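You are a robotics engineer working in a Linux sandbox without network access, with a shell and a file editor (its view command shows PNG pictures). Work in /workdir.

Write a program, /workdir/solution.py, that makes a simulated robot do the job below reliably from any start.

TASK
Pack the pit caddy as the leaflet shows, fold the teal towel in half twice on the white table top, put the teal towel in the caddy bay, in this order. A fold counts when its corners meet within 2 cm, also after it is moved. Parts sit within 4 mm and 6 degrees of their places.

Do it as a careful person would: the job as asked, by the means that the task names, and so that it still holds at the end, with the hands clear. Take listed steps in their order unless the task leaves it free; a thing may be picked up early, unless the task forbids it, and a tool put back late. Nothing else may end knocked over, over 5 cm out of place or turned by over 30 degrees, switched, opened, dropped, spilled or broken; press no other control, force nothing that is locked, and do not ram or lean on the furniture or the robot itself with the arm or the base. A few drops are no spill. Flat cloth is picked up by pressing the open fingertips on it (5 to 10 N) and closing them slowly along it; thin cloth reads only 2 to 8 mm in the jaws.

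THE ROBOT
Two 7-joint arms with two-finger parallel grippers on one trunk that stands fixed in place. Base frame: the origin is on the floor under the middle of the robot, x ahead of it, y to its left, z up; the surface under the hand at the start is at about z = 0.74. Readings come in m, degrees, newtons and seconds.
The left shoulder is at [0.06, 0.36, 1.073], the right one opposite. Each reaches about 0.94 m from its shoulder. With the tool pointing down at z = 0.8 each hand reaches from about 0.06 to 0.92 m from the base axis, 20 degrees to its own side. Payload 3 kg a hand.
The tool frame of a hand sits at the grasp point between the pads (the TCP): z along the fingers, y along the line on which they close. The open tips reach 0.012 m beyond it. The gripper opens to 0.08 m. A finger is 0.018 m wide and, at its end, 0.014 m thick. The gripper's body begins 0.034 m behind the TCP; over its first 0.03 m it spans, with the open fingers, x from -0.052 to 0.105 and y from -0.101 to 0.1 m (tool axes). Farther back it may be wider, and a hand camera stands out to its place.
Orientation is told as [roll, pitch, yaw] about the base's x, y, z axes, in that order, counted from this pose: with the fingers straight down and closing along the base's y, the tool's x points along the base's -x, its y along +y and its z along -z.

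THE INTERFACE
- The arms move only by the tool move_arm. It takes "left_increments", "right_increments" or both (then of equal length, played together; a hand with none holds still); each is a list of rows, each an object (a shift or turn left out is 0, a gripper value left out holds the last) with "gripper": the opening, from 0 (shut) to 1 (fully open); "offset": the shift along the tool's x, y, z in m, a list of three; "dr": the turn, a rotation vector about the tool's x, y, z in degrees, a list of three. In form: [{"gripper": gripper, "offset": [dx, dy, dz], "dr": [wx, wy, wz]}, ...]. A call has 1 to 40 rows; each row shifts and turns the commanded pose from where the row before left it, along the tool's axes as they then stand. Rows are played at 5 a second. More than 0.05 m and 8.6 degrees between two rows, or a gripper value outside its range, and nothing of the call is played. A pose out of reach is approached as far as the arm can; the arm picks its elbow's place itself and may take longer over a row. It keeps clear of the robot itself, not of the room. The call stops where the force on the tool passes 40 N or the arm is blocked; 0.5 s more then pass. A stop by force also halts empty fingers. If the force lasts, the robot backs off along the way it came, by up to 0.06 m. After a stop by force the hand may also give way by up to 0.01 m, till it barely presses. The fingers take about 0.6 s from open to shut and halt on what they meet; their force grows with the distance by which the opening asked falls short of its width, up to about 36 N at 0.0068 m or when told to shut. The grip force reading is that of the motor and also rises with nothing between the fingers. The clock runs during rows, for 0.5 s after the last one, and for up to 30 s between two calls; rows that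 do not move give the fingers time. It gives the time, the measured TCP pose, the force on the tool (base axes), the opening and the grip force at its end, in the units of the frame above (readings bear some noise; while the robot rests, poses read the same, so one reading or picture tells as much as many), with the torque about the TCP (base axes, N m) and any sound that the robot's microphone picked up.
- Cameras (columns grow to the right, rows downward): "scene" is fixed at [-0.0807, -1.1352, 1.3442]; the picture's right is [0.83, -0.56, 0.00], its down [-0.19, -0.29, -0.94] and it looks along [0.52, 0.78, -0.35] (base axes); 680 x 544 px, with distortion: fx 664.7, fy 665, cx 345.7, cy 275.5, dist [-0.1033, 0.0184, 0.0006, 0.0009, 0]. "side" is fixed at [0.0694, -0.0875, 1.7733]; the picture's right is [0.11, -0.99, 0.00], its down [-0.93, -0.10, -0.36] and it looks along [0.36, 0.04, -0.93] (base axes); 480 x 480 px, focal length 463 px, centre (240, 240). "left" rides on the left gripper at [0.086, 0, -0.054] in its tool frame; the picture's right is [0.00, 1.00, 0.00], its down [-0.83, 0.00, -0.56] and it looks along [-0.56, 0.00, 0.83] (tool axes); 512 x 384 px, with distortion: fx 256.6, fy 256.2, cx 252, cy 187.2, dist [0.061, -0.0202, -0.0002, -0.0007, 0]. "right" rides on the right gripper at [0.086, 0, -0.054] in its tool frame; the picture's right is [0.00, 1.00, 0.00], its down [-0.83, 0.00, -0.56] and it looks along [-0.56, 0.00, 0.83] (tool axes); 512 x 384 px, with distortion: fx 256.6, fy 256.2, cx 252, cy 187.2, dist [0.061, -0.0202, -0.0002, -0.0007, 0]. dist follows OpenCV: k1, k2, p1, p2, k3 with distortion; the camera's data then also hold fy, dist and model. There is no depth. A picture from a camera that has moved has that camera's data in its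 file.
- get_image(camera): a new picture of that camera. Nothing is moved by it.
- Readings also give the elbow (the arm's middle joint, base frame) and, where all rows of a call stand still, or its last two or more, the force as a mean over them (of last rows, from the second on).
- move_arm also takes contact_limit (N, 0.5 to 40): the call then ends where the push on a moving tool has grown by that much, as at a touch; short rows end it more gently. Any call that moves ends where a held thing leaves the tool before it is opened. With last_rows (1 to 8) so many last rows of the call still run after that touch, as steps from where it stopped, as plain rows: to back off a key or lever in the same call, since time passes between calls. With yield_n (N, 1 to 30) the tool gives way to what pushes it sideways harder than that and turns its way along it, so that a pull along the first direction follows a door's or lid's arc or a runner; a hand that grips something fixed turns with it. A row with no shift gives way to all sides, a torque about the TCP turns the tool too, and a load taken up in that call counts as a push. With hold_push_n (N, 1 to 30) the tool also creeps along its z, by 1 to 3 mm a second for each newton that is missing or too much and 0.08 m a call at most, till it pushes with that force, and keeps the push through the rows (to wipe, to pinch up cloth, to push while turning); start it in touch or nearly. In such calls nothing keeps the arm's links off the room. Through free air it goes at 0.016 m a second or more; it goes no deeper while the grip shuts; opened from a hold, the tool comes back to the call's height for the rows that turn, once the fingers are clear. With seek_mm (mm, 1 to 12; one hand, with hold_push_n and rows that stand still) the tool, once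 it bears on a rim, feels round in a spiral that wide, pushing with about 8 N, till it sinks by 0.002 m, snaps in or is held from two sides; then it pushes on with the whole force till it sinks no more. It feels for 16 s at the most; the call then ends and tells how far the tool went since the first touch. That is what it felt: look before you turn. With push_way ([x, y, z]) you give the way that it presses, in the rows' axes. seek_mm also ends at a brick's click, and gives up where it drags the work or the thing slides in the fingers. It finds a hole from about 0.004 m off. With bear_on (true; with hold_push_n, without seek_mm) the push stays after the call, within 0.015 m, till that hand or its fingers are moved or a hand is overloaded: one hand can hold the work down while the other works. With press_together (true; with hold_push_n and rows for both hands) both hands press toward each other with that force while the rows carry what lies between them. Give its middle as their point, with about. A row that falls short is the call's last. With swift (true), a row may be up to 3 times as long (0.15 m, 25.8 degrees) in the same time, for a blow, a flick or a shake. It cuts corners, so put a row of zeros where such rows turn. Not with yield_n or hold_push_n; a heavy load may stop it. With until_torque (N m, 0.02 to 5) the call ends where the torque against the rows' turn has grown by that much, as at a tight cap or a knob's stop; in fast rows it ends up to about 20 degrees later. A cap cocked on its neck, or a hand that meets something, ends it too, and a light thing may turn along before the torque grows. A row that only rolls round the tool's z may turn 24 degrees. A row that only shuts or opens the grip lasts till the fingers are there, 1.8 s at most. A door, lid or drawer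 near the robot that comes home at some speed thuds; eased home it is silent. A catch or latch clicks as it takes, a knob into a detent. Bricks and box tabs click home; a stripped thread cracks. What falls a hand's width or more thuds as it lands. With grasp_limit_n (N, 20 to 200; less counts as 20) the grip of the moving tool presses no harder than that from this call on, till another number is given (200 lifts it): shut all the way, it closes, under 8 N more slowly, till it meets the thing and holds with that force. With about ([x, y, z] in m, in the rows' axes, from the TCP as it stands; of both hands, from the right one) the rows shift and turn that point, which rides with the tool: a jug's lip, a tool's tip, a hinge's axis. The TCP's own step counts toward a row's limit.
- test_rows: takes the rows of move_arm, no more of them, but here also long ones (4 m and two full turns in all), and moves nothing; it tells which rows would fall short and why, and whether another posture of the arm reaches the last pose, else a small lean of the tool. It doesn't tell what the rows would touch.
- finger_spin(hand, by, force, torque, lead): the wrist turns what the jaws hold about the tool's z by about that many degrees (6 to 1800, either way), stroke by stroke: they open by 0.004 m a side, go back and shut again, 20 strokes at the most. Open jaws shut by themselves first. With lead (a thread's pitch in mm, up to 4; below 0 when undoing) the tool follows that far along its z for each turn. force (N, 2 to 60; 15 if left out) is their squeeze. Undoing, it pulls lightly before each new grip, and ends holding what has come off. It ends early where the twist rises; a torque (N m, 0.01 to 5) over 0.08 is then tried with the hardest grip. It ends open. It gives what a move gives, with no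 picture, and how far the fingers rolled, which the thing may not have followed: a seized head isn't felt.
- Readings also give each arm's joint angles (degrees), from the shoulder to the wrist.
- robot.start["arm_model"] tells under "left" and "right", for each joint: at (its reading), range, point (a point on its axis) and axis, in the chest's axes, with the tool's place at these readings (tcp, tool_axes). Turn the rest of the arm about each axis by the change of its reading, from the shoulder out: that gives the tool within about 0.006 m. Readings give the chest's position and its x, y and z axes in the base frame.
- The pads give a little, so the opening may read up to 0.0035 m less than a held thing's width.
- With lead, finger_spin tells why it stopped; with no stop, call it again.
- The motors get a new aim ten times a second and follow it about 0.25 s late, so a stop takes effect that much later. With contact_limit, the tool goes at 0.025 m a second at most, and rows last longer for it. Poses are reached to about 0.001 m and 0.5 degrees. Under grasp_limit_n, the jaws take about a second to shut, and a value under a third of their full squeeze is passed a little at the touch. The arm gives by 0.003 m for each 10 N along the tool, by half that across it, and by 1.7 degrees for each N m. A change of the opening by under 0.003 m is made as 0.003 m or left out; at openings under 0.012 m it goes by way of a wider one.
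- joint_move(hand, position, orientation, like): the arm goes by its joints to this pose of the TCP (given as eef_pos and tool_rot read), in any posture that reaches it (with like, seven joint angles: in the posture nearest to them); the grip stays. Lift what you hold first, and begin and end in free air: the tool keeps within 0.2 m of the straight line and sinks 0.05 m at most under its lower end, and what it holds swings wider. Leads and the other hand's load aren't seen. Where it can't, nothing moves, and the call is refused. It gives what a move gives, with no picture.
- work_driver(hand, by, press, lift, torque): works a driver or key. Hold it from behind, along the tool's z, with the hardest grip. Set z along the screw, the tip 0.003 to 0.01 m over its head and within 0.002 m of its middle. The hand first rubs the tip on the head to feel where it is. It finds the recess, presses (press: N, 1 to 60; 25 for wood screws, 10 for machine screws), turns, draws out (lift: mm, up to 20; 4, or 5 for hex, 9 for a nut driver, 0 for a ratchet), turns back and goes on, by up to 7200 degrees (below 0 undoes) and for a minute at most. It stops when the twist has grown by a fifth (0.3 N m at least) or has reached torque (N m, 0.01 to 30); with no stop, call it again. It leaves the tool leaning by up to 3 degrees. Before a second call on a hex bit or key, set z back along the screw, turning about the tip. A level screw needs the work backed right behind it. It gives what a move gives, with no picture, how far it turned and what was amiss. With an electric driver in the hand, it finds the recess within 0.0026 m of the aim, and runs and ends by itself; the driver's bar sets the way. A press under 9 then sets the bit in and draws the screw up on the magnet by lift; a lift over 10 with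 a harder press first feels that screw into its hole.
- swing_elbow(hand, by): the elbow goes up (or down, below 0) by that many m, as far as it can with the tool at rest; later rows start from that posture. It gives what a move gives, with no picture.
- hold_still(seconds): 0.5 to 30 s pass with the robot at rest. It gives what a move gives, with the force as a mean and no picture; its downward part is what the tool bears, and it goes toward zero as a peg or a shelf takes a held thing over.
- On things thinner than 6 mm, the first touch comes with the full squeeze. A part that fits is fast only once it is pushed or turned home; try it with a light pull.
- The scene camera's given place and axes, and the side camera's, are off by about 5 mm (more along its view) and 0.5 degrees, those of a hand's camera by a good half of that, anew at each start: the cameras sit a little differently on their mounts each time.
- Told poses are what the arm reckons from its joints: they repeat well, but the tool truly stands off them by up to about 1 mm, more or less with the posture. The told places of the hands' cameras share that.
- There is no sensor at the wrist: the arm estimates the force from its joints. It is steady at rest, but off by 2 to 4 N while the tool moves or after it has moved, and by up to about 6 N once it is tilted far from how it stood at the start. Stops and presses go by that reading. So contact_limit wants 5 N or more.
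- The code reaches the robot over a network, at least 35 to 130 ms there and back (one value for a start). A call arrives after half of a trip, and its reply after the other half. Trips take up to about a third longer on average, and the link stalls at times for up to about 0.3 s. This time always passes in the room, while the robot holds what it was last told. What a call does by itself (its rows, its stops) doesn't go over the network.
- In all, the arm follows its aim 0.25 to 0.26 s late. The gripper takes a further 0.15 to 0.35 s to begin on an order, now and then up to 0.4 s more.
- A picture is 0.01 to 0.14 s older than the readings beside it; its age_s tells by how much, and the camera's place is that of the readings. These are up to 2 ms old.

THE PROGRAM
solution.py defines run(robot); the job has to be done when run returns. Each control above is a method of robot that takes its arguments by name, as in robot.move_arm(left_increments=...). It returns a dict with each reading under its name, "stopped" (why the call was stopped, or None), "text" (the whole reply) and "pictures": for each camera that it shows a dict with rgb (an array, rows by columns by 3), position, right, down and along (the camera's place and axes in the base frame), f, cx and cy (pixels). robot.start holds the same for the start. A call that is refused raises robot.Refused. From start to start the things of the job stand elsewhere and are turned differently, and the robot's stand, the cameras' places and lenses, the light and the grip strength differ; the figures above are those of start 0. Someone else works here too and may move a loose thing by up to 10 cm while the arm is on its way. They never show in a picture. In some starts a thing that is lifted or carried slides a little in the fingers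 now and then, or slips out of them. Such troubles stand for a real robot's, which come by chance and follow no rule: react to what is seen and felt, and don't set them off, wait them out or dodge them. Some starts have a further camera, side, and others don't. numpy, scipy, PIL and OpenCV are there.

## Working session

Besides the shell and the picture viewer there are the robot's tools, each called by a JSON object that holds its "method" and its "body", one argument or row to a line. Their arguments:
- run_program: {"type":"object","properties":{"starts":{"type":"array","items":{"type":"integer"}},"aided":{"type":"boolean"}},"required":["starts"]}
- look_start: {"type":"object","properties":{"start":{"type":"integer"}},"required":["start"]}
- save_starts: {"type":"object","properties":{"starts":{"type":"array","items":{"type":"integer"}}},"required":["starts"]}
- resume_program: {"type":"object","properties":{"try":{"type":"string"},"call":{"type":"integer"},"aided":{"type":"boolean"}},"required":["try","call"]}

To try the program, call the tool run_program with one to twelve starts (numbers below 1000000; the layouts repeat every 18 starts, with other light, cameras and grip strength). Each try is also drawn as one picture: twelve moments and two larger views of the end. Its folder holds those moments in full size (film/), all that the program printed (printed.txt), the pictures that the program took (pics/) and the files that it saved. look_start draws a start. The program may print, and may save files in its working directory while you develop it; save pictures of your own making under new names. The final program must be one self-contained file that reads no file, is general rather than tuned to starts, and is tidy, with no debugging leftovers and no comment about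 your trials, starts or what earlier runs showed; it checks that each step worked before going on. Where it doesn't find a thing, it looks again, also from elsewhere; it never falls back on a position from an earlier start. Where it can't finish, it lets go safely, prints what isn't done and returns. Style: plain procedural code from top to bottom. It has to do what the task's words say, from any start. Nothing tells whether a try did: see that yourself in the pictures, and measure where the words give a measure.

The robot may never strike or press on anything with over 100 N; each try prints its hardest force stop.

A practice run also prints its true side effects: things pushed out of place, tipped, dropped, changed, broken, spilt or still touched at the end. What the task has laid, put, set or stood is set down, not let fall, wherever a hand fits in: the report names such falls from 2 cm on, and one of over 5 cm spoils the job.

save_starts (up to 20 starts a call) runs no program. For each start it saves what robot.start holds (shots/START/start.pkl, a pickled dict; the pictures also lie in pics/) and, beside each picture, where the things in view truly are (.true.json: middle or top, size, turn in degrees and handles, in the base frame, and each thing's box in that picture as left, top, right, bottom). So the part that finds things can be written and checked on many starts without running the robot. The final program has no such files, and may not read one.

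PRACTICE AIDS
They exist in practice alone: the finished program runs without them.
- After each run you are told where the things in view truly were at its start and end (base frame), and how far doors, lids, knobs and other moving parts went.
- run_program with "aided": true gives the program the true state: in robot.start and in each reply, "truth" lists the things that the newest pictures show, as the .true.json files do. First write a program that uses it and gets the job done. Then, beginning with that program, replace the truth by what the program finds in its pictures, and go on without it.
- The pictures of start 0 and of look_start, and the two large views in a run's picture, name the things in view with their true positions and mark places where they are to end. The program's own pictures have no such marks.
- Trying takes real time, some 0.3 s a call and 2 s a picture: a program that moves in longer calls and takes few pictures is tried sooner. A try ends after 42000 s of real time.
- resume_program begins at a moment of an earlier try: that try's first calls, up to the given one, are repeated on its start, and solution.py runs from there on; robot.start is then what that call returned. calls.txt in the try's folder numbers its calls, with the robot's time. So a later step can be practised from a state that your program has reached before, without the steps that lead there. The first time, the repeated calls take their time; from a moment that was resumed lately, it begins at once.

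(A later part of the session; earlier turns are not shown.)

```bash
cd /workdir && ls src w runs && wc -l src/*.py && cat build.sh
```

```text
runs:
002_start0
003_start0
004_start0
004_start3
005_start0
005_start15
005_start3
005_start5
006_start15
007_start3
008_start0
008_start1
008_start15
008_start2
008_start3
008_start4

src:
a_base.py
b_cam.py
c_move.py
d_world.py
e_find.py
f_survey.py
g_pack.py
y_run.py

w:
a.png
aided1.py
armfit.py
b.png
cam.py
dev.py
exp_arm.py
lib.py
mont.py
padfit.py
scene0.png
scene1.png
side0.png
side1.png
sol_prev.py
t1.py
t2.py
tr.py
truth.py
   67 src/a_base.py
  201 src/b_cam.py
  144 src/c_move.py
  100 src/d_world.py
  274 src/e_find.py
  109 src/f_survey.py
  340 src/g_pack.py
   11 src/y_run.py
 1246 total
#!/bin/bash
# ./build.sh [extra files...]  -> solution.py
cd /workdir && cat src/*.py "$@" > solution.py && python3 -c "import solution" && wc -l solution.py
```

```bash
cd /workdir && cat src/a_base.py src/b_cam.py src/c_move.py
```

```text
"""Pack the pit caddy, fold the teal towel twice and lay it in the caddy's bay.

Lengths are in metres and angles in degrees, in the robot's base frame. A pose is
[x, y, z, roll, pitch, yaw]. Heights of things are counted from the table top.
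"""
from collections import Counter

import cv2
import numpy as np
from scipy import ndimage
from scipy.spatial import cKDTree
from scipy.spatial.transform import Rotation

HANDS = ("left", "right")
UP = np.array([0.0, 0.0, 1.0])
TOOL_DOWN = np.diag([-1.0, 1.0, -1.0])

state = {}


class Unfinished(Exception):
    """Tells which step of the job could not be done."""


# ---------------------------------------------------------------- geometry

def unit(v):
    v = np.asarray(v, float)
    return v / np.maximum(np.linalg.norm(v, axis=-1, keepdims=True), 1e-9)


def wrap(angle, period=360.0):
    return (angle + period / 2) % period - period / 2


def heading(v):
    return float(np.degrees(np.arctan2(v[1], v[0])))


def direction(angle):
    return np.array([np.cos(np.radians(angle)), np.sin(np.radians(angle))])


def turn(yaw, pitch=0.0, roll=0.0):
    return Rotation.from_euler("xyz", [roll, pitch, yaw], degrees=True).as_matrix()


def tool_axes(pose):
    return turn(pose[5], pose[4], pose[3]) @ TOOL_DOWN


def pose_from(position, axes):
    return np.r_[position, Rotation.from_matrix(axes @ TOOL_DOWN).as_euler("xyz", degrees=True)]


def segment(a, b, count):
    return np.linspace(np.asarray(a, float), np.asarray(b, float), count)


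def arc(radius, height, first=0.0, last=360.0, count=40):
    angles = np.radians(np.linspace(first, last, count, endpoint=last - first < 360))
    return np.c_[radius * np.cos(angles), radius * np.sin(angles), np.full(count, height)]


def lattice(*ranges):
    """All combinations of the given values, one to a row."""
    return np.stack(np.meshgrid(*ranges, indexing="ij"), -1).reshape(-1, len(ranges))


# ---------------------------------------------------------------- cameras

def make_view(picture, mount=None):
    """A picture with its camera; mount corrects the told place of a hand's camera."""
    axes = unit([picture["right"], picture["down"], picture["along"]])
    view = {"at": np.array(picture["position"], float), "axes": axes, "raw": picture["rgb"],
            "focal": np.array([picture["f"], picture.get("fy", picture["f"])], float),
            "centre": np.array([picture["cx"], picture["cy"]], float),
            "dist": np.array(picture.get("dist", np.zeros(5)), float), "maps": {}}
    if mount is not None:
        view.update(remounted(view, mount))
    rgb = picture["rgb"].astype(np.float32)
    some = rgb[::4, ::4].reshape(-1, 3)
    pale = some[np.ptp(some, axis=1) < 0.36 * some.max(axis=1)]
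    pale = pale[pale.sum(axis=1) >= np.percentile(pale.sum(axis=1), 50)]
    view["rgb"] = rgb / np.maximum(np.median(pale, axis=0), 1.0)
    return view


def remounted(view, mount):
    """The camera shifted and turned along its own axes."""
    twist = Rotation.from_rotvec(mount[3:], degrees=True).as_matrix()
    return {**view, "at": view["at"] + mount[:3] @ view["axes"], "axes": twist.T @ view["axes"]}


def project(view, points):
    local = (np.asarray(points, float) - view["at"]) @ view["axes"].T
    flat = local[..., :2] / np.maximum(local[..., 2:], 1e-3)
    flat = np.clip(flat, -1.5, 1.5)
    x, y = flat[..., 0], flat[..., 1]
    k1, k2, p1, p2, k3 = view["dist"]
    r2 = x * x + y * y
    gain = 1 + r2 * (k1 + r2 * (k2 + r2 * k3))
    bent = np.stack([x * gain + 2 * p1 * x * y + p2 * (r2 + 2 * x * x),
                     y * gain + 2 * p2 * x * y + p1 * (r2 + 2 * y * y)], -1)
    return bent * view["focal"] + view["centre"]


def sight_lines(view, pixels):
    pixels = np.asarray(pixels, float)
    flat = ((pixels - view["centre"]) / view["focal"]).reshape(-1, 1, 2)
    flat = cv2.undistortPoints(flat, np.eye(3), view["dist"]).reshape(-1, 2)
    return unit(np.c_[flat, np.ones(len(flat))] @ view["axes"]).reshape(pixels.shape[:-1] + (3,))


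def on_level(view, pixels, z):
    lines = sight_lines(view, pixels)
    return view["at"] + lines * (z - view["at"][2]) / np.minimum(lines[..., 2:], -0.05)


def sample(image, pixels):
    """Picture values between pixels; NaN outside the picture."""
    return ndimage.map_coordinates(image, [pixels[..., 1], pixels[..., 0]], order=1, cval=np.nan)


def ramp(value, low, high):
    return np.clip((value - low) / (high - low), 0.0, 1.0)


HUES = {"red": (0, 20), "yellow": (45, 17), "green": (130, 27), "teal": (176, 23),
        "blue": (220, 20), "purple": (272, 28)}


def layer(view, name):
    """How much each pixel looks like a colour, 'dark' or 'pale'; NaN where the fingers are."""
    maps, rgb = view["maps"], view["rgb"]
    if name in maps:
        return maps[name]
    if "hsv" not in maps:
        maps["hsv"] = cv2.cvtColor(cv2.GaussianBlur(rgb, (0, 0), 0.7), cv2.COLOR_RGB2HSV)
    hue, saturation, value = np.moveaxis(maps["hsv"], -1, 0)
    if name == "bright":
        result = rgb.mean(axis=2)
    elif name == "pale":
        result = rgb.min(axis=2)
    elif name == "strong":
        result = rgb.max(axis=2)
    elif name == "ruddy":
        result = rgb[..., 0] - rgb[..., 1]
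    elif name == "white":
        result = ramp(value, 0.3, 0.45) * ramp(saturation, 0.38, 0.24)
    elif name == "dark":
        result = ramp(value, 0.42, 0.25) * ramp(saturation * value, 0.14, 0.08)
    else:
        middle, spread = HUES[name]
        result = (ramp(np.abs(wrap(hue - middle)), spread * 1.3, spread * 0.8)
                  * ramp(saturation, 0.15, 0.28) * ramp(saturation * value, 0.03, 0.07))
    if "hidden" in view:
        result = np.where(view["hidden"], np.nan, result)
    maps[name] = result.astype(np.float32)
    return maps[name]


def fit_outline(views, outline, guess, leeway, reaches=(6, 4, 3, 2, 2)):
    """Fits a shape's parameters to the edges in the pictures.

    outline(parameters, view) lists the shape's edges as (pixels, a pixel on the side where
    the layer is higher, layer name, least step). Leeway is how far each parameter is expected
    to be off. Returns the parameters and the share of the visible outline that was met.
    """
    guess, leeway = np.array(guess, float), np.array(leeway, float)
    free = np.flatnonzero(leeway > 0)
    values, share = guess.copy(), 0.0

    def traced(parameters):
        return np.vstack([edge[0] for view in views for edge in outline(parameters, view)])

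    for reach in reaches:
        steps = np.arange(-reach - 1, reach + 1.01, 0.25)
        normals, offsets, strengths = [], [], []
        for view in views:
            for pixels, high_side, name, least in outline(values, view):
                normal = unit(np.gradient(pixels, axis=0))[:, ::-1] * [1, -1]
                normal *= np.sign(np.sum((high_side - pixels) * normal, axis=1, keepdims=True))
                profile = sample(layer(view, name), pixels[:, None] + steps[:, None] * normal[:, None])
                rise = profile[:, 8:] - profile[:, :-8]
                seen = np.isfinite(rise).all(axis=1)
                rise = np.nan_to_num(rise)
                peak = rise.max(axis=1, keepdims=True)
                near = np.abs(steps[4:-4] - steps[4:-4][rise.argmax(axis=1)][:, None]) <= 1.5
                weight = np.maximum(rise - 0.6 * peak, 0) * near + 1e-9
                normals.append(normal)
                offsets.append(weight @ steps[4:-4] / weight.sum(axis=1))
                strengths.append(np.where(seen & np.isfinite(least), peak[:, 0] / least, np.nan))
        normals, offsets, strengths = map(np.concatenate, (normals, offsets, strengths))
        found = np.nan_to_num(strengths) >= 1
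        if found.sum() < 8:
            return values, 0.0
        here = traced(values)
        slopes = np.stack([np.sum((traced(values + 0.01 * leeway * (np.arange(len(guess)) == k))
                                   - here) * normals, axis=1) / 0.01 for k in free], axis=1)
        drift = (values - guess)[free] / leeway[free]
        change = np.zeros(len(free))
        for tolerance in np.geomspace(reach, 0.6, 6):
            weight = found / (1 + ((offsets - slopes @ change) / tolerance) ** 2) ** 2
            change = np.linalg.solve(slopes.T * weight @ slopes + np.eye(len(free)),
                                     slopes.T * weight @ offsets - drift)
        values[free] += change * leeway[free]
        met = found & (np.abs(offsets - slopes @ change) < 1.2)
        share = met.sum() / max(np.isfinite(strengths).sum(), min(0.25 * len(met), 24))
    return values, share


# Edges of a finger's dark pad with the gripper open: from, to, and the way to the lighter side.
PAD_EDGES = (([0.0087, 0.043, 0.00926], [0.0087, 0.048, 0.00926], [0, 0, 1]),
             ([-0.00795, 0.043, -0.0062], [-0.00795, 0.047, -0.0062], [-1, 0, 0]),
             ([0.0087, 0.0493, 0.008], [0.0087, 0.0493, -0.0045], [0, 1, 0]),
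             ([0.005, 0.0479, -0.0062], [-0.007, 0.0479, -0.0062], [0, 1, 0]),
             ([-0.0077, 0.0395, -0.0045], [-0.0077, 0.0395, -0.001], [0, -1, 0]))


def find_mount(view, pose):
    """Where a hand's camera really sits, from where it sees the open fingers' pads."""
    axes = tool_axes(pose)
    edges = [(pose[:3] + segment(a, b, 10) * [1, side, 1] @ axes.T, axes @ np.multiply(way, [1, side, 1]) / 1000)
             for side in (-1, 1) for a, b, way in PAD_EDGES]
    points = np.vstack([line for line, _ in edges])
    ways = np.vstack([np.tile(way, (10, 1)) for _, way in edges])
    across = np.arange(-0.008, 0.0081, 0.001)
    shifts = lattice(across, across, np.arange(-0.012, 0.0121, 0.0015))
    moved = points - (shifts @ view["axes"])[:, None]
    level = np.log(layer(view, "bright") + 0.05)
    steps = sample(level, project(view, moved + ways)) - sample(level, project(view, moved - ways))
    best = shifts[np.nanmean(np.clip(steps, -0.7, 0.7), axis=1).argmax()]

    def outline(mount, _):
        camera = remounted(view, mount)
        return [(project(camera, line), project(camera, line + way), "bright", 0.08) for line, way in edges]

    return fit_outline([view], outline, np.r_[best, 0, 0, 0], [0.003, 0.003, 0.004, 0, 0, 0.4])


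def finger_mask(view, pose, width):
    """The pixels that a hand's own fingers cover."""
    mask = np.zeros(view["raw"].shape[:2], np.uint8)
    for side in (-1, 1):
        for block in (lattice([-0.01, 0.01], [-0.001, 0.016], [-0.008, 0.012]),
                      np.vstack([lattice([-0.011, 0.011], [0.005, 0.018], [-0.006]),
                                 lattice([-0.012, 0.012], [0.0, 0.028], [-0.03])]),
                      lattice([-0.012, 0.012], [-0.001, 0.028], [-0.05, -0.026])):
            corners = pose[:3] + (block + [0, width / 2, 0]) * [1, side, 1] @ tool_axes(pose).T
            cv2.fillConvexPoly(mask, cv2.convexHull(np.int32(project(view, corners))), 1)
    return mask > 0


def covered(view, clouds):
    """The view with the things that these clouds outline blanked out."""
    mask = np.uint8(view["hidden"])
    for cloud in clouds:
        cv2.fillConvexPoly(mask, cv2.convexHull(np.int32(project(view, cloud))), 1)
    return {**view, "hidden": mask > 0, "maps": {}}


def look(robot, hand):
    """A new view from a hand's camera."""
    view = make_view(robot.get_image(camera=hand)["pictures"][hand], state["mount"].get(hand))
    view["pose"] = state["pose"][hand].copy()
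    view["hidden"] = finger_mask(view, view["pose"], state["width"][hand])
    return view


# ---------------------------------------------------------------- moving

def note(reply, exact=()):
    """Keeps the readings, and from them the estimate of each hand's commanded pose."""
    state["reply"] = reply
    for hand in HANDS:
        pose = np.array(list(reply[hand + "_eef_pos"]) + list(reply[hand + "_tool_rot"]), float)
        aim = state["aim"].get(hand, pose)
        pose[3:] = aim[3:] + wrap(pose[3:] - aim[3:])
        error = pose - aim
        near = np.linalg.norm(error[:3]) < 0.002 and np.abs(error[3:]).max() < 0.8
        state["aim"][hand] = aim + error * (0.25 if near and hand not in exact else 1.0)
        state["pose"][hand] = pose
        state["width"][hand] = reply[hand + "_gripper_width"]


def rows_through(poses):
    """The rows that lead from the first pose through the others."""
    rows = []
    for a, b in zip(poses, poses[1:]):
        axes = tool_axes(a)
        twist = Rotation.from_matrix(axes.T @ tool_axes(b)).as_rotvec(degrees=True)
        rows.append({"offset": (axes.T @ (b[:3] - a[:3])).tolist(), "dr": twist.tolist()})
    return rows


def fine_paths(ways, step, swing):
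    """Each hand's waypoints cut into equally many steps, from its commanded pose on."""
    paths = {hand: [state["aim"][hand]] for hand in ways}
    for goals in zip(*ways.values()):
        gaps = [np.asarray(goal, float) - paths[hand][-1] for hand, goal in zip(ways, goals)]
        count = max(max(np.linalg.norm(gap[:3]) / step, np.hypot(abs(gap[3]) + abs(gap[5]), gap[4]) / swing)
                    for gap in gaps)
        for hand, goal in zip(ways, goals):
            paths[hand] += list(segment(paths[hand][-1], goal, max(int(np.ceil(count)), 1) + 1)[1:])
    return paths


def move(robot, ways, step=0.04, opening=None, **options):
    """Moves hands through their waypoints together; returns why it stopped, or None."""
    paths = fine_paths(ways, step, 7.5)
    for first in range(0, len(next(iter(paths.values()))) - 1, 40):
        rows = {}
        for hand, path in paths.items():
            rows[hand + "_increments"] = rows_through(path[first:first + 41])
            if opening is not None:
                rows[hand + "_increments"][0]["gripper"] = float(np.clip(opening / 0.08, 0, 1))
            state["aim"][hand] = path[first:first + 41][-1]
        reply = robot.move_arm(**rows, **options)
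        note(reply, exact=ways if reply["stopped"] or "hold_push_n" in options else ())
        for hand in ways:
            if SIDE[hand] * reply[hand + "_elbow"][1] > 0.46 and reply[hand + "_elbow"][2] < 1.33:
                note(robot.swing_elbow(hand=hand, by=0.1))
        if reply["stopped"]:
            return reply["stopped"]
    return None


def go(robot, hand, *poses, **options):
    return move(robot, {hand: poses}, **options)


def trust_readings(hand):
    """Counts the next move from the measured pose, which takes out the arm's steady error."""
    state["aim"][hand] = state["pose"][hand].copy()


def set_jaws(robot, hand, opening, **options):
    note(robot.move_arm(**{hand + "_increments": [{"gripper": float(np.clip(opening / 0.08, 0, 1))}]}, **options))
    return state["width"][hand]


def in_reach(robot, ways):
    """Whether the arms can follow these waypoints from where they are."""
    paths = fine_paths(ways, 1.0, 45.0)
    try:
        reply = robot.test_rows(**{hand + "_increments": rows_through(path) for hand, path in paths.items()})
    except robot.Refused:
        return False
    return "fall short" not in reply["text"]


def at_height(pose, height):
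    return np.r_[pose[:2], state["table"] + height, pose[3:]]


def raised(pose, by):
    return np.asarray(pose, float) + [0, 0, by, 0, 0, 0]


SHOULDERS = {"left": np.array([0.06, 0.36]), "right": np.array([0.06, -0.36])}
SIDE = {"left": 1.0, "right": -1.0}


def wrist_yaw(hand, place, yaw):
    """The yaw as the wrist can reach it at this place, and how many degrees it has to spare."""
    middle = heading(np.asarray(place)[:2] - SHOULDERS[hand]) - 45.0 * SIDE[hand]
    off = wrap(yaw - middle)
    return middle + off, 164.0 - abs(off)


def strain(hand, pose):
    """How awkward a pose is for the arm, from 0 (easy) to 1 and more (not to be used)."""
    fingers = tool_axes(pose)[:, 2]
    wrist = pose[:3] - 0.207 * fingers - np.r_[SHOULDERS[hand], 1.073]
    stretch = np.linalg.norm(wrist)
    bend = 10 + 100 * stretch - np.degrees(np.arcsin(fingers[:2] @ unit(wrist[:2])))
    return max(0.0, (stretch - 0.68) / 0.11, (0.42 - stretch) / 0.12, (40 - bend) / 20,
               (60 - wrist_yaw(hand, pose, pose[5])[1]) / 45)


def hand_blocks(opening):
    """The hand as boxes in its tool frame: low corners and high corners."""
    half = opening / 2
    blocks = [([-0.020, -0.102, -0.055], [0.020, 0.102, -0.034]),
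              ([-0.030, -0.103, -0.125], [0.030, 0.103, -0.055]),
              ([-0.052, -0.030, -0.090], [-0.030, 0.030, -0.050]),
              ([0.072, -0.016, -0.082], [0.108, 0.016, -0.043]),
              ([0.030, -0.007, -0.105], [0.060, 0.007, -0.079]),
              ([0.060, -0.007, -0.090], [0.080, 0.007, -0.069]),
              ([-0.060, -0.090, -0.170], [0.060, 0.090, -0.125]),
              ([-0.075, -0.075, -0.290], [0.075, 0.075, -0.170])]
    for thick, top, bottom in ((0.015, -0.008, 0.012), (0.019, -0.014, -0.008), (0.023, -0.02, -0.014),
                               (0.027, -0.034, -0.02)):
        blocks.append(([-0.010, half, top], [0.010, half + thick, bottom]))
        blocks.append(([-0.010, -half - thick, top], [0.010, -half, bottom]))
    return np.array(blocks, np.float32).transpose(1, 0, 2)


def clearance(pose, opening, cloud):
    """The least distance from the hand at this pose to the cloud's points; 0 at the table or a wall."""
    axes = tool_axes(pose)
    low, high = hand_blocks(opening)
    middles, sizes = pose[:3] + (low + high) / 2 @ axes.T, (high - low) / 2 @ np.abs(axes.T)
    if (middles - sizes)[:, 2].min() < state["table"] + 0.001 or ((middles + sizes)[:, :2] > state["walls"]).any():
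        return 0.0
    local = ((cloud - pose[:3]) @ axes).astype(np.float32)
    local = local[(np.abs(local[:, :2]).max(axis=1) < 0.14) & (local[:, 2] < 0.045)]
    if not len(local):
        return 0.03
    outside = np.maximum(np.maximum(low - local[:, None], local[:, None] - high), 0)
    return min(0.03, float(np.sqrt((outside ** 2).sum(axis=2).min())))
```

```bash
cd /workdir && cat src/d_world.py src/e_find.py src/f_survey.py
```

```text
# ---------------------------------------------------------------- the things and their shapes

BOTTLE_COLOURS = ("purple", "green", "yellow", "red")
CADDY_HALF = np.array([0.1477, 0.1276])
CADDY_CORNER, RIM_HEIGHT, FOOT_HEIGHT, FOOT_INSET = 0.012, 0.036, 0.001, 0.0
CADDY_WALL, CADDY_FLOOR, CADDY_DIVIDER = 0.037, 0.004, 0.042
POST, POST_TOP = np.array([0.094, 0.088]), 0.118
SOCKETS, SOCKET_TOP = (np.array([0.094, -0.016]), np.array([0.094, -0.058])), 0.036
RINGS = {"yellow": np.array([0.120, 0.028]), "red": np.array([0.068, 0.028]),
         "purple": np.array([0.120, -0.102]), "green": np.array([0.068, -0.102])}
RING_TOP, RING_RADII = 0.028, (0.0144, 0.0180)
BAY, BAY_HALF = np.array([-0.052, 0.0]), np.array([0.092, 0.124])
WHEEL_RADIUS, WHEEL_HEIGHT = 0.029, 0.025
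DISH_RADIUS = 0.022
PACK_SIZE, PACK_ROUNDING = np.array([0.025, 0.047, 0.096]), 0.0004
LABEL = np.array([[-0.0202, 0.036], [0.0202, 0.036], [0.0202, 0.0865], [-0.0202, 0.0865]])
BAND, CAP = (0.030, 0.050), (0.058, 0.074)
HEIGHTS = {"wheel": WHEEL_HEIGHT, "pack": 0.096, "bottle": 0.088}
LEAFLET_HALF, LEAFLET_SLOPE = 0.21, np.array([0.150, 0.263])


def placed(frame, points):
    """Points of a thing that stands on the table at frame (x, y, yaw), in the base frame."""
    return np.asarray(points, float) @ turn(frame[2]).T + [frame[0], frame[1], state["table"]]


def in_caddy(spot, height=0.0):
    return placed(state["caddy"], [spot[0], spot[1], height])


def caddy_spots(points):
    """Where these points lie over the caddy's floor."""
    return (np.asarray(points)[..., :2] - state["caddy"][:2]) @ turn(state["caddy"][2])[:2, :2]


def span(low, high, gap):
    return np.linspace(low, high, int(np.ceil((high - low) / gap)) + 1)


def drum(radius, bottom, top):
    return np.vstack([arc(radius, z, count=max(4, int(radius / 0.0009))) for z in span(bottom, top, 0.007)])


def block(low, high, gap=0.007):
    return lattice(*[span(a, b, gap) for a, b in zip(low, high)])


def part_cloud(part):
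    if part["kind"] == "wheel":
        points = np.vstack([drum(WHEEL_RADIUS, 0, WHEEL_HEIGHT), arc(0.015, WHEEL_HEIGHT, count=10)])
    elif part["kind"] == "pack":
        points = block(PACK_SIZE * [-0.5, -0.5, 0], PACK_SIZE * [0.5, 0.5, 1], 0.0085)
    else:
        points = np.vstack([drum(0.014, 0, 0.054), drum(0.009, 0.058, 0.074), drum(0.003, 0.081, 0.088)])
    return part["foot"] + points @ part["axes"].T


def caddy_cloud():
    u, v = CADDY_HALF
    pieces = [block([x - 0.002, -v, 0.016], [x + 0.002, v, CADDY_WALL]) for x in (0.002 - u, CADDY_DIVIDER, u - 0.002)]
    pieces += [block([-u, y - 0.002, 0.016], [u, y + 0.002, CADDY_WALL]) for y in (0.002 - v, v - 0.002)]
    pieces += [drum(0.018, 0.02, RING_TOP) + np.r_[spot, 0] for spot in RINGS.values()]
    pieces += [block([-0.027, -0.016, SOCKET_TOP], [0.027, 0.016, SOCKET_TOP]) + np.r_[spot, 0] for spot in SOCKETS]
    pieces.append(drum(0.002, 0.01, POST_TOP) + np.r_[POST, 0])
    return placed(state["caddy"], np.vstack(pieces))


def leaflet_cloud():
    sheet = lattice(span(0, 1, 0.03), span(-LEAFLET_HALF, LEAFLET_HALF, 0.012))
    face = np.c_[sheet[:, 0] * LEAFLET_SLOPE[0], sheet[:, 1], sheet[:, 0] * LEAFLET_SLOPE[1]]
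    stand = block([0.02, -LEAFLET_HALF, 0], [0.19, LEAFLET_HALF, 0.26], 0.02)
    stand = stand[stand[:, 2] * LEAFLET_SLOPE[0] < stand[:, 0] * LEAFLET_SLOPE[1]]
    return placed(state["leaflet"], np.vstack([face, stand]))


def make_seats():
    """The places in the caddy, in the leaflet's order."""
    seats = [("wheel", "dark", POST, CADDY_FLOOR + level * WHEEL_HEIGHT, POST_TOP) for level in range(4)]
    seats += [("pack", "blue", spot, CADDY_FLOOR, SOCKET_TOP) for spot in SOCKETS]
    seats += [("bottle", colour, RINGS[colour], CADDY_FLOOR, RING_TOP) for colour in BOTTLE_COLOURS]
    return [dict(zip(("kind", "colour", "spot", "rest", "rim"), seat), filled=False) for seat in seats]


def seated(seat, frame=None):
    """The part as it sits in this seat, with the caddy at frame or where it was last seen."""
    frame = state["caddy"] if frame is None else frame
    return {"kind": seat["kind"], "colour": seat["colour"], "foot": placed(frame, [*seat["spot"], seat["rest"]]),
            "axes": turn(frame[2] + 90)}


def packed_clouds(frame=None):
    return [part_cloud(seated(seat, frame)) for seat in state["seats"] if seat["filled"]]


def obstacles(without=()):
    """Points on everything that stands on the table, except the given parts."""
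    loose = [part_cloud(part) for part in state["parts"] if not any(part is other for other in without)]
    return np.vstack([caddy_cloud(), leaflet_cloud(), *state["heaps"].values(), *packed_clouds(), *loose])


# ---------------------------------------------------------------- finding the rigid things

def likeness(views, groups, feet, axes, in_view=0.03, unseen=0.0):
    """How well each pose (feet, axes) of a thing agrees with the views, from 0 to 1.

    A group is (points, their normals, layer name, whether that layer should be high).
    Where less than the share in_view of a group shows, the rest counts as unseen.
    """
    product = np.ones(len(feet))
    for points, normals, name, wanted in groups:
        total, weight = np.zeros(len(feet)), np.zeros(len(feet))
        where = feet[:, None] + points @ axes.transpose(0, 2, 1)
        facing = normals @ axes.transpose(0, 2, 1)
        for view in views:
            value = sample(layer(view, name), project(view, where))
            share = np.maximum(np.sum(facing * unit(view["at"] - where), axis=-1) - 0.15, 0) * np.isfinite(value)
            total += np.sum(share * np.nan_to_num(value if wanted else 1 - value), axis=1)
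            weight += share.sum(axis=1)
        missing = np.maximum(in_view * len(points) - weight, 0)
        product *= (total + unseen * missing) / (weight + missing)
    return product


def flat(points):
    return np.asarray(points, float), np.tile(UP, (len(points), 1))


def round_side(radius, heights, count=12):
    points = np.vstack([arc(radius, z, count=count) for z in heights])
    return points, unit(points * [1, 1, 0])


def joined(*patches):
    return np.vstack([patch[0] for patch in patches]), np.vstack([patch[1] for patch in patches])


def box_face(axis, sign, points):
    points = np.insert(np.asarray(points, float), axis, sign * PACK_SIZE[axis] / 2, axis=1)
    return points + UP * PACK_SIZE[2] / 2, np.tile(sign * np.eye(3)[axis], (len(points), 1))


def part_looks(kind, colour):
    """Patches on a part's surface and what they look like."""
    if kind == "wheel":
        tyre, dish = arc(0.0255, WHEEL_HEIGHT, count=16), arc(0.016, WHEEL_HEIGHT - 0.002, count=12)
        under = [(points * [1, 1, -1] + UP * WHEEL_HEIGHT, -flat(points)[1]) for points in (tyre, dish)]
        return [(*joined(flat(tyre), under[0], round_side(WHEEL_RADIUS, [0.007, 0.018])), "dark", True),
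                (*joined(flat(dish), under[1]), "white", True)]
    if kind == "pack":
        faces = [box_face(1, sign, lattice([-0.009, 0.009], [-0.043, -0.02, 0.02, 0.043])) for sign in (-1, 1)]
        faces += [box_face(2, sign, lattice([-0.009, 0.009], [-0.02, -0.007, 0.007, 0.02])) for sign in (-1, 1)]
        faces += [box_face(0, sign, lattice([-0.02, 0.0, 0.02], [-0.043, -0.02, 0.043])) for sign in (-1, 1)]
        labels = [box_face(0, sign, lattice([-0.015, 0.0, 0.015], [-0.007, 0.019, 0.035])) for sign in (-1, 1)]
        corners = lattice([-0.021, 0.021], [-0.032, 0.032], [0.096])
        return [(*joined(*faces), colour, True), (*joined(*labels, flat(corners)), colour, False)]
    cap = joined(round_side(0.008, [0.063, 0.071], 8), flat(arc(0.005, 0.074, count=8)))
    shoulder = arc(0.0125, 0.0545, count=12)
    plain = joined(round_side(0.014, [0.008, 0.022]), (shoulder, unit(shoulder * [1, 1, 0] + 0.015 * UP)))
    return [(*joined(cap, round_side(0.0135, [0.035, 0.045])), colour, True), (*cap, colour, True),
            (*plain, "white", True)]


def part_edges(kind, colour, foot, axes, view):
    """The edges by which a part is fitted in a view."""
    eye = (view["at"] - foot) @ axes
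    toward = heading(eye)
    edges = []

    def add(points, shift, name="pale", least=0.12):
        edges.append((project(view, foot + points @ axes.T), project(view, foot + (points + shift) @ axes.T),
                      name, least))

    def outward(points):
        return unit(points * [1, 1, 0]) * 0.001

    if kind == "wheel":
        face = WHEEL_HEIGHT if eye[2] > WHEEL_HEIGHT / 2 else 0.0
        dish = arc(DISH_RADIUS, face, count=72)
        add(dish, -outward(dish), least=0.25)
    elif kind == "pack":
        sign = np.sign(eye[0])
        label = np.c_[np.full(4, sign * PACK_SIZE[0] / 2), LABEL]
        for a, b in zip(label, np.roll(label, 1, axis=0)):
            add(segment(a, b, 12)[1:-1], (label.mean(axis=0) - (a + b) / 2) * 0.05, least=0.2)
        shows = np.sign(eye - UP * PACK_SIZE[2] / 2) * (np.abs(eye - UP * PACK_SIZE[2] / 2) > PACK_SIZE / 2)
        for along in range(3):
            i, j = (along + 1) % 3, (along + 2) % 3
            for a, b in lattice([-1, 1], [-1, 1]):
                corner = a * np.eye(3)[i] + b * np.eye(3)[j]
                line = (corner * (PACK_SIZE / 2 - PACK_ROUNDING) + UP * PACK_SIZE[2] / 2
                        + segment(-0.4, 0.4, 10)[:, None] * PACK_SIZE[along] * np.eye(3)[along])
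                add(line, -corner * 0.001, colour, 0.35 if (shows[i] == a) != (shows[j] == b) else np.inf)
    else:
        wide = np.degrees(np.arccos(min(0.014 / np.hypot(*eye[:2]), 0.9))) * 0.8
        add(arc(0.014, BAND[1], toward - wide, toward + wide, 14), UP * 0.001)
        add(arc(0.014, BAND[0], toward - wide, toward + wide, 14), -UP * 0.001)
        add(arc(0.0086, CAP[0], toward - 65, toward + 65, 10), -UP * 0.001)
        for sign in (-1, 1):
            side = np.r_[direction(toward + sign * wide / 0.8), 0]
            add(segment(BAND[0] + 0.002, BAND[1] - 0.002, 8)[:, None] * UP + 0.014 * side, -0.001 * side, colour, 0.3)
            add(segment(CAP[0] + 0.003, CAP[1] - 0.002, 6)[:, None] * UP + 0.0086 * side, -0.001 * side, colour, 0.3)
    return edges


def refit(views, part, leeway=(0.004, 0.004, 0, 0, 0, 5), frame=np.eye(3), reaches=(6, 4, 3, 2)):
    """The part fitted to the views' edges, and the share of them that it meets.

    Leeway is given as three shifts along and three turns about the axes of the frame.
    """
    pivot = part["foot"] + part["axes"] @ UP * HEIGHTS[part["kind"]] * 0.7

    def posed(change):
        twist = Rotation.from_rotvec(frame @ change[3:], degrees=True).as_matrix()
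        return pivot + frame @ change[:3] + twist @ (part["foot"] - pivot), twist @ part["axes"]

    def outline(change, view):
        return part_edges(part["kind"], part["colour"], *posed(change), view)

    change, share = fit_outline(views, outline, np.zeros(6), leeway, reaches)
    foot, axes = posed(change)
    return {**part, "foot": foot, "axes": axes}, share


def part_likeness(views, part, above=-1.0, **options):
    """The likeness of a part at its pose, going by what lies more than above over its foot."""
    looks = [(points[points[:, 2] > above], normals[points[:, 2] > above], name, wanted)
             for points, normals, name, wanted in part_looks(part["kind"], part["colour"])]
    return float(likeness(views, looks, part["foot"][None], part["axes"][None], **options)[0])


def middle_of(part):
    return part["foot"] + part["axes"] @ UP * HEIGHTS[part["kind"]] / 2


def stands(part):
    return part["axes"][2, 2] > 0.7


def resting_poses(kind, upright):
    """The ways in which a part can rest on a level: its axes and the height of its middle."""
    if upright:
        ways = [(np.eye(3), HEIGHTS[kind] / 2, 180 if kind == "pack" else 1)]
    elif kind == "pack":
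        ways = [(turn(0, 90), PACK_SIZE[0] / 2, 360), (turn(0, 0, 90), PACK_SIZE[1] / 2, 360)]
    else:
        ways = [(turn(0, 90), WHEEL_RADIUS if kind == "wheel" else 0.014, 180 if kind == "wheel" else 360)]
    return [(turn(yaw) @ axes, height) for axes, height, turns in ways for yaw in range(0, turns, 12)]


def resting_at(part, cell, axes, height):
    """The part with these axes and its middle at that height over the cell."""
    return {**part, "foot": cell + UP * height - axes @ UP * HEIGHTS[part["kind"]] / 2, "axes": axes}


def search_parts(views, kind, colour, count, cells, upright):
    """The likeliest poses of a kind of part on these cells, each with a score."""
    near = np.zeros(len(cells), bool)
    for view in views:
        gap = cv2.distanceTransform(np.uint8(~(layer(view, colour) > 0.6)), cv2.DIST_L2, 3)
        where = cells + UP * (HEIGHTS[kind] * 0.8 if upright else 0.02)
        slack = 0.026 if kind == "wheel" else 0.003 if upright else 0.015
        near |= sample(gap, project(view, where)) < slack * view["focal"][0] / np.linalg.norm(where - view["at"], axis=1)
    cells = cells[near]
    if not len(cells):
        return []
    blank, looks, ways = {"kind": kind, "colour": colour}, part_looks(kind, colour), resting_poses(kind, upright)
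    scores = np.array([likeness(views, looks, resting_at(blank, cells, *way)["foot"], way[0][None]) for way in ways])
    found = []
    for _ in range(count + 2):
        way, cell = np.unravel_index(scores.argmax(), scores.shape)
        if scores[way, cell] < 0.15:
            break
        part, share = refit(views, resting_at(blank, cells[cell], *ways[way]))
        found.append({**part, "score": part_likeness(views, part) * (0.3 + 0.7 * share)})
        scores[:, np.linalg.norm(cells - cells[cell], axis=1) < (0.045 if kind == "wheel" else 0.026)] = 0
    return found


def find_parts(views, kind, colour, count, cells):
    """Up to count parts of a kind, standing or fallen over on these cells (points on a level), best first."""
    found = []
    for upright in (True, False):
        candidates, found = found + search_parts(views, kind, colour, count, cells, upright), []
        for part in sorted(candidates, key=lambda part: -part["score"]):
            apart = 0.026 if all(map(stands, found + [part])) else 0.045
            if part["score"] > 0.3 and all(np.linalg.norm(middle_of(part) - middle_of(other)) > apart for other in found):
                found.append(part)
        if sum(part["score"] > 0.65 for part in found) >= count:
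            break
    return found[:count]


def caddy_edges(frame, view):
    edges = []

    def add(points, shift, name, least):
        edges.append((project(view, placed(frame, points)), project(view, placed(frame, points + shift)), name, least))

    for spot in RINGS.values():
        for radius, way in ((RING_RADII[1], -1), (RING_RADII[0], 1)):
            circle = arc(radius, RING_TOP, count=24)
            add(circle + np.r_[spot, 0], way * unit(circle * [1, 1, 0]) / 1000, "strong", 0.035)
    eye = (view["at"] - placed(frame, np.zeros(3))) @ turn(frame[2])
    corners = [arc(1.0, 0, first, first + 90, 6) for first in range(0, 360, 90)]
    middles = [np.r_[np.sign(corner[2, :2]) * (CADDY_HALF - CADDY_CORNER), 0] for corner in corners]
    line = np.vstack([np.vstack([segment(middles[k - 1], middles[k], 30)[1:-1], np.tile(middles[k], (6, 1))])
                      for k in range(4)])
    out = np.vstack([np.vstack([np.tile(corner[0], (28, 1)), corner]) for corner in corners])
    rim, foot = line + out * CADDY_CORNER + UP * RIM_HEIGHT, line + out * (CADDY_CORNER - FOOT_INSET) + UP * FOOT_HEIGHT
    outside = np.sum((eye - rim) * out, axis=1) / eye[2]
    add(rim, -out / 1000, "ruddy", np.where(outside < 0, 0.06, np.inf))
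    add(foot, -out / 1000, "ruddy", np.where(outside > 0.2, 0.04, np.inf))
    return edges


def refit_caddy(views, frame, reaches=(6, 4, 3, 2)):
    views = [covered(view, packed_clouds(frame)) for view in views]
    return fit_outline(views, caddy_edges, frame, [0.004, 0.004, 2.0], reaches)


def find_caddy(views):
    """The caddy's place and yaw, or None."""
    cells = block([0.1, -0.9, state["table"] + 0.02], [1.0, 0.9, state["table"] + 0.02], 0.005)
    rows = len(np.unique(cells[:, 0]))
    red = np.nan_to_num(np.array([sample(layer(view, "red"), project(view, cells)) for view in views])).max(axis=0)
    mass = ndimage.uniform_filter(red.reshape(rows, -1), 50).ravel()
    middle = cells[mass.argmax()]
    inner = lattice(span(-0.138, 0.138, 0.046), span(-0.118, 0.118, 0.04), [0.03])
    inner = inner[(np.abs(inner[:, :2]) > CADDY_HALF - 0.02).any(axis=1)]
    looks = [(*flat(inner), "white", False), (*flat(inner * [1.17, 1.2, 1]), "red", False)]
    frames = lattice(span(-0.06, 0.06, 0.006), span(-0.06, 0.06, 0.006), np.arange(-90, 90, 3.0))
    frames[:, :2] += middle[:2]
    feet = np.c_[frames[:, :2], np.full(len(frames), state["table"])]
    scores = likeness(views, looks, feet, Rotation.from_euler("z", frames[:, 2:], degrees=True).as_matrix())
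    alike = np.abs(frames[:, 2] - frames[scores.argmax(), 2]) < 20
    best = np.median(frames[alike & (scores >= 0.97 * scores.max())], axis=0)
    fits = [refit_caddy(views, best + [0, 0, flip], (8, 6, 4, 3, 2)) for flip in (0, 180)]
    frame, share = max(fits, key=lambda fit: fit[1])
    return np.r_[frame[:2], wrap(frame[2])] if share > 0.5 else None


def find_leaflet(views):
    """The middle of the leaflet's foot and its yaw, from its six red pictures; or None."""
    def on_sheet(spots):
        spots = np.array(spots, float)
        return (np.c_[0.5 * spots[:, 1], spots[:, 0], 0.866 * spots[:, 1]], np.tile([-0.866, 0, 0.5], (len(spots), 1)))

    pictures = [lattice([left - wide, left, left + wide], [up - 0.01, up + 0.01]) for left, up, wide in
                ((0.145, 0.043, 0.022), (0.008, 0.05, 0.035), (-0.135, 0.035, 0.036), (-0.135, 0.07, 0.036),
                 (0.145, 0.178, 0.03), (0.0, 0.17, 0.016), (-0.13, 0.173, 0.026))]
    blank = np.vstack([lattice([0.195, 0.08, -0.075, -0.193], [0.03, 0.06, 0.165]),
                       lattice([0.145, 0.0, -0.135], [0.004, 0.139])])
    looks = [(*on_sheet(np.vstack(pictures)), "red", True), (*on_sheet(blank), "red", False)]
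    frames = lattice(span(0.1, 0.55, 0.012), span(-0.45, 0.45, 0.015), [-24, -12, 0, 12, 24]) + state["caddy"] * [1, 1, 0]
    for reach in ((0.015, 0.02, 10), (0.005, 0.005, 2), None):
        feet = np.c_[frames[:, :2], np.full(len(frames), state["table"])]
        scores = likeness(views, looks, feet, Rotation.from_euler("z", frames[:, 2:], degrees=True).as_matrix(), 0.4)
        frame = frames[scores.argmax()]
        if reach:
            frames = frame + lattice(*[np.linspace(-r, r, 9) for r in reach])
    return frame if scores.max() > 0.4 else None


def heap_cloud(views, colour, cells, tallest):
    """Points in a heap of cloth: above the cells, wherever all views show its colour."""
    def shown(points):
        seen = np.array([sample(layer(view, colour), project(view, points)) for view in views])
        return np.isfinite(seen).any(axis=0) & ~(seen < 0.4).any(axis=0)

    cells = cells[shown(cells)]
    points = np.vstack([cells + UP * height for height in span(0.005, tallest, 0.012)])
    return points[shown(points)]


# ---------------------------------------------------------------- looking round

OTHER = {"left": "right", "right": "left"}
SAFE_HEIGHT = 0.30
ROOM = np.array([0.46, 0.30])  # The hands stay this near to the caddy ahead and to the left, where walls stand.


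def rest_pose(hand):
    """Where a hand waits, out of the other one's way."""
    y = max(0.42, state["caddy"][1] + 0.05) if hand == "left" else -0.52
    return np.array([0.44, y, state["table"] + 0.34, 0, 20, 0])


def hop(robot, goals, **options):
    """Moves hands to their poses, straight up first where they are low."""
    ways = {}
    for hand, goal in goals.items():
        here = state["aim"][hand]
        ways[hand] = [np.r_[here[:2], max(here[2], min(goal[2], state["table"] + SAFE_HEIGHT)), here[3:]], goal]
    return move(robot, ways, **options)


def first_looks(robot):
    """Calibrates the hands' cameras and finds the caddy and the leaflet."""
    views = []
    for left_y, right_y in ((0.33, -0.20), (0.55, -0.05), (0.10, -0.45)):
        hop(robot, {hand: [0.52, y, state["table"] + 0.38, 0, 25, 0] for hand, y in zip(HANDS, (left_y, right_y))},
            opening=0.08)
        for hand in HANDS:
            if hand not in state["mount"]:
                view = make_view(robot.get_image(camera=hand)["pictures"][hand])
                mount, share = find_mount(view, state["pose"][hand])
                if share > 0.6:
                    state["mount"][hand] = mount
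            views.append(look(robot, hand))
        state["caddy"] = find_caddy(views[-2:])
        if state["caddy"] is not None and len(state["mount"]) == 2:
            break
    if state["caddy"] is None:
        raise Unfinished("the caddy was not found")
    x, y = state["caddy"][:2]
    state["walls"] = np.array([x, y]) + ROOM
    views = []
    for aside in (-0.05, 0.08, -0.2):
        hop(robot, {"left": [x + 0.08, y + aside, state["table"] + 0.33, 0, -25, 0], "right": rest_pose("right")})
        views.append(look(robot, "left"))
        state["leaflet"] = find_leaflet(views)
        if state["leaflet"] is not None:
            return
    raise Unfinished("the leaflet was not found")


def follow_caddy(view, search=True):
    """Measures the caddy anew in this view; False if it can't be made out."""
    frame, share = refit_caddy([view], state["caddy"])
    if share < 0.55:
        frame = find_caddy([view]) if search else None
    if frame is not None:
        state["caddy"] = frame
    return frame is not None


def viewpoints():
    """Hands and poses from which to look over the table, the most telling first."""
    x, y = state["caddy"][:2]
    spots = [("left", 0.09, -0.22, 0, 30, 0), ("right", 0.06, -0.56, 15, 20, 0), ("left", 0.19, -0.12, 0, 22, 0),
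             ("left", 0.10, -0.34, 0, 22, -25), ("left", 0.10, 0.08, 0, 25, 0), ("right", 0.16, -0.42, 0, 20, 25)]
    return [(hand, np.array([x + ahead, y + aside, state["table"] + 0.33, *angles]))
            for hand, ahead, aside, *angles in spots]


def look_from(robot, hand, pose):
    hop(robot, {hand: pose, OTHER[hand]: rest_pose(OTHER[hand])}, opening=0.08)
    return look(robot, hand)


def table_cells(gap):
    """Points on the table round the caddy and on the floor of its bay."""
    x, y = state["caddy"][:2]
    cells = block([x - 0.24, y - 0.64, state["table"]], [x + 0.48, y + 0.34, state["table"]], gap)
    spots = caddy_spots(cells)
    in_bay = (np.abs(spots - BAY) < BAY_HALF - 0.01).all(axis=1)
    cells[in_bay, 2] += CADDY_FLOOR
    ahead, aside = ((cells[:, :2] - state["leaflet"][:2]) @ turn(state["leaflet"][2])[:2, :2]).T
    on_leaflet = (ahead > -0.005) & (np.abs(aside) < LEAFLET_HALF)
    return cells[(in_bay | (np.abs(spots) > CADDY_HALF + 0.01).any(axis=1)) & ~on_leaflet]


def survey(robot):
    """Finds the caddy, the parts that are still loose and the heaps of cloth."""
    wanted = Counter((seat["kind"], seat["colour"]) for seat in state["seats"] if not seat["filled"])
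    views, found = [], {}
    for hand, pose in viewpoints():
        view = look_from(robot, hand, pose)
        if not views:
            follow_caddy(view)
        views.append(covered(view, packed_clouds()))
        cells = table_cells(0.004)
        for key, count in wanted.items():
            for some in (views, views[-1:]):
                if len(found.get(key, ())) < count:
                    found[key] = max(found.get(key, []), find_parts(some, *key, count, cells), key=len)
        if all(len(found[key]) == count for key, count in wanted.items()):
            break
    state["parts"] = [part for parts in found.values() for part in parts]
    state["heaps"]["towel"] = heap_cloud(views, "teal", table_cells(0.012), 0.075)
    state["views"] = views
```

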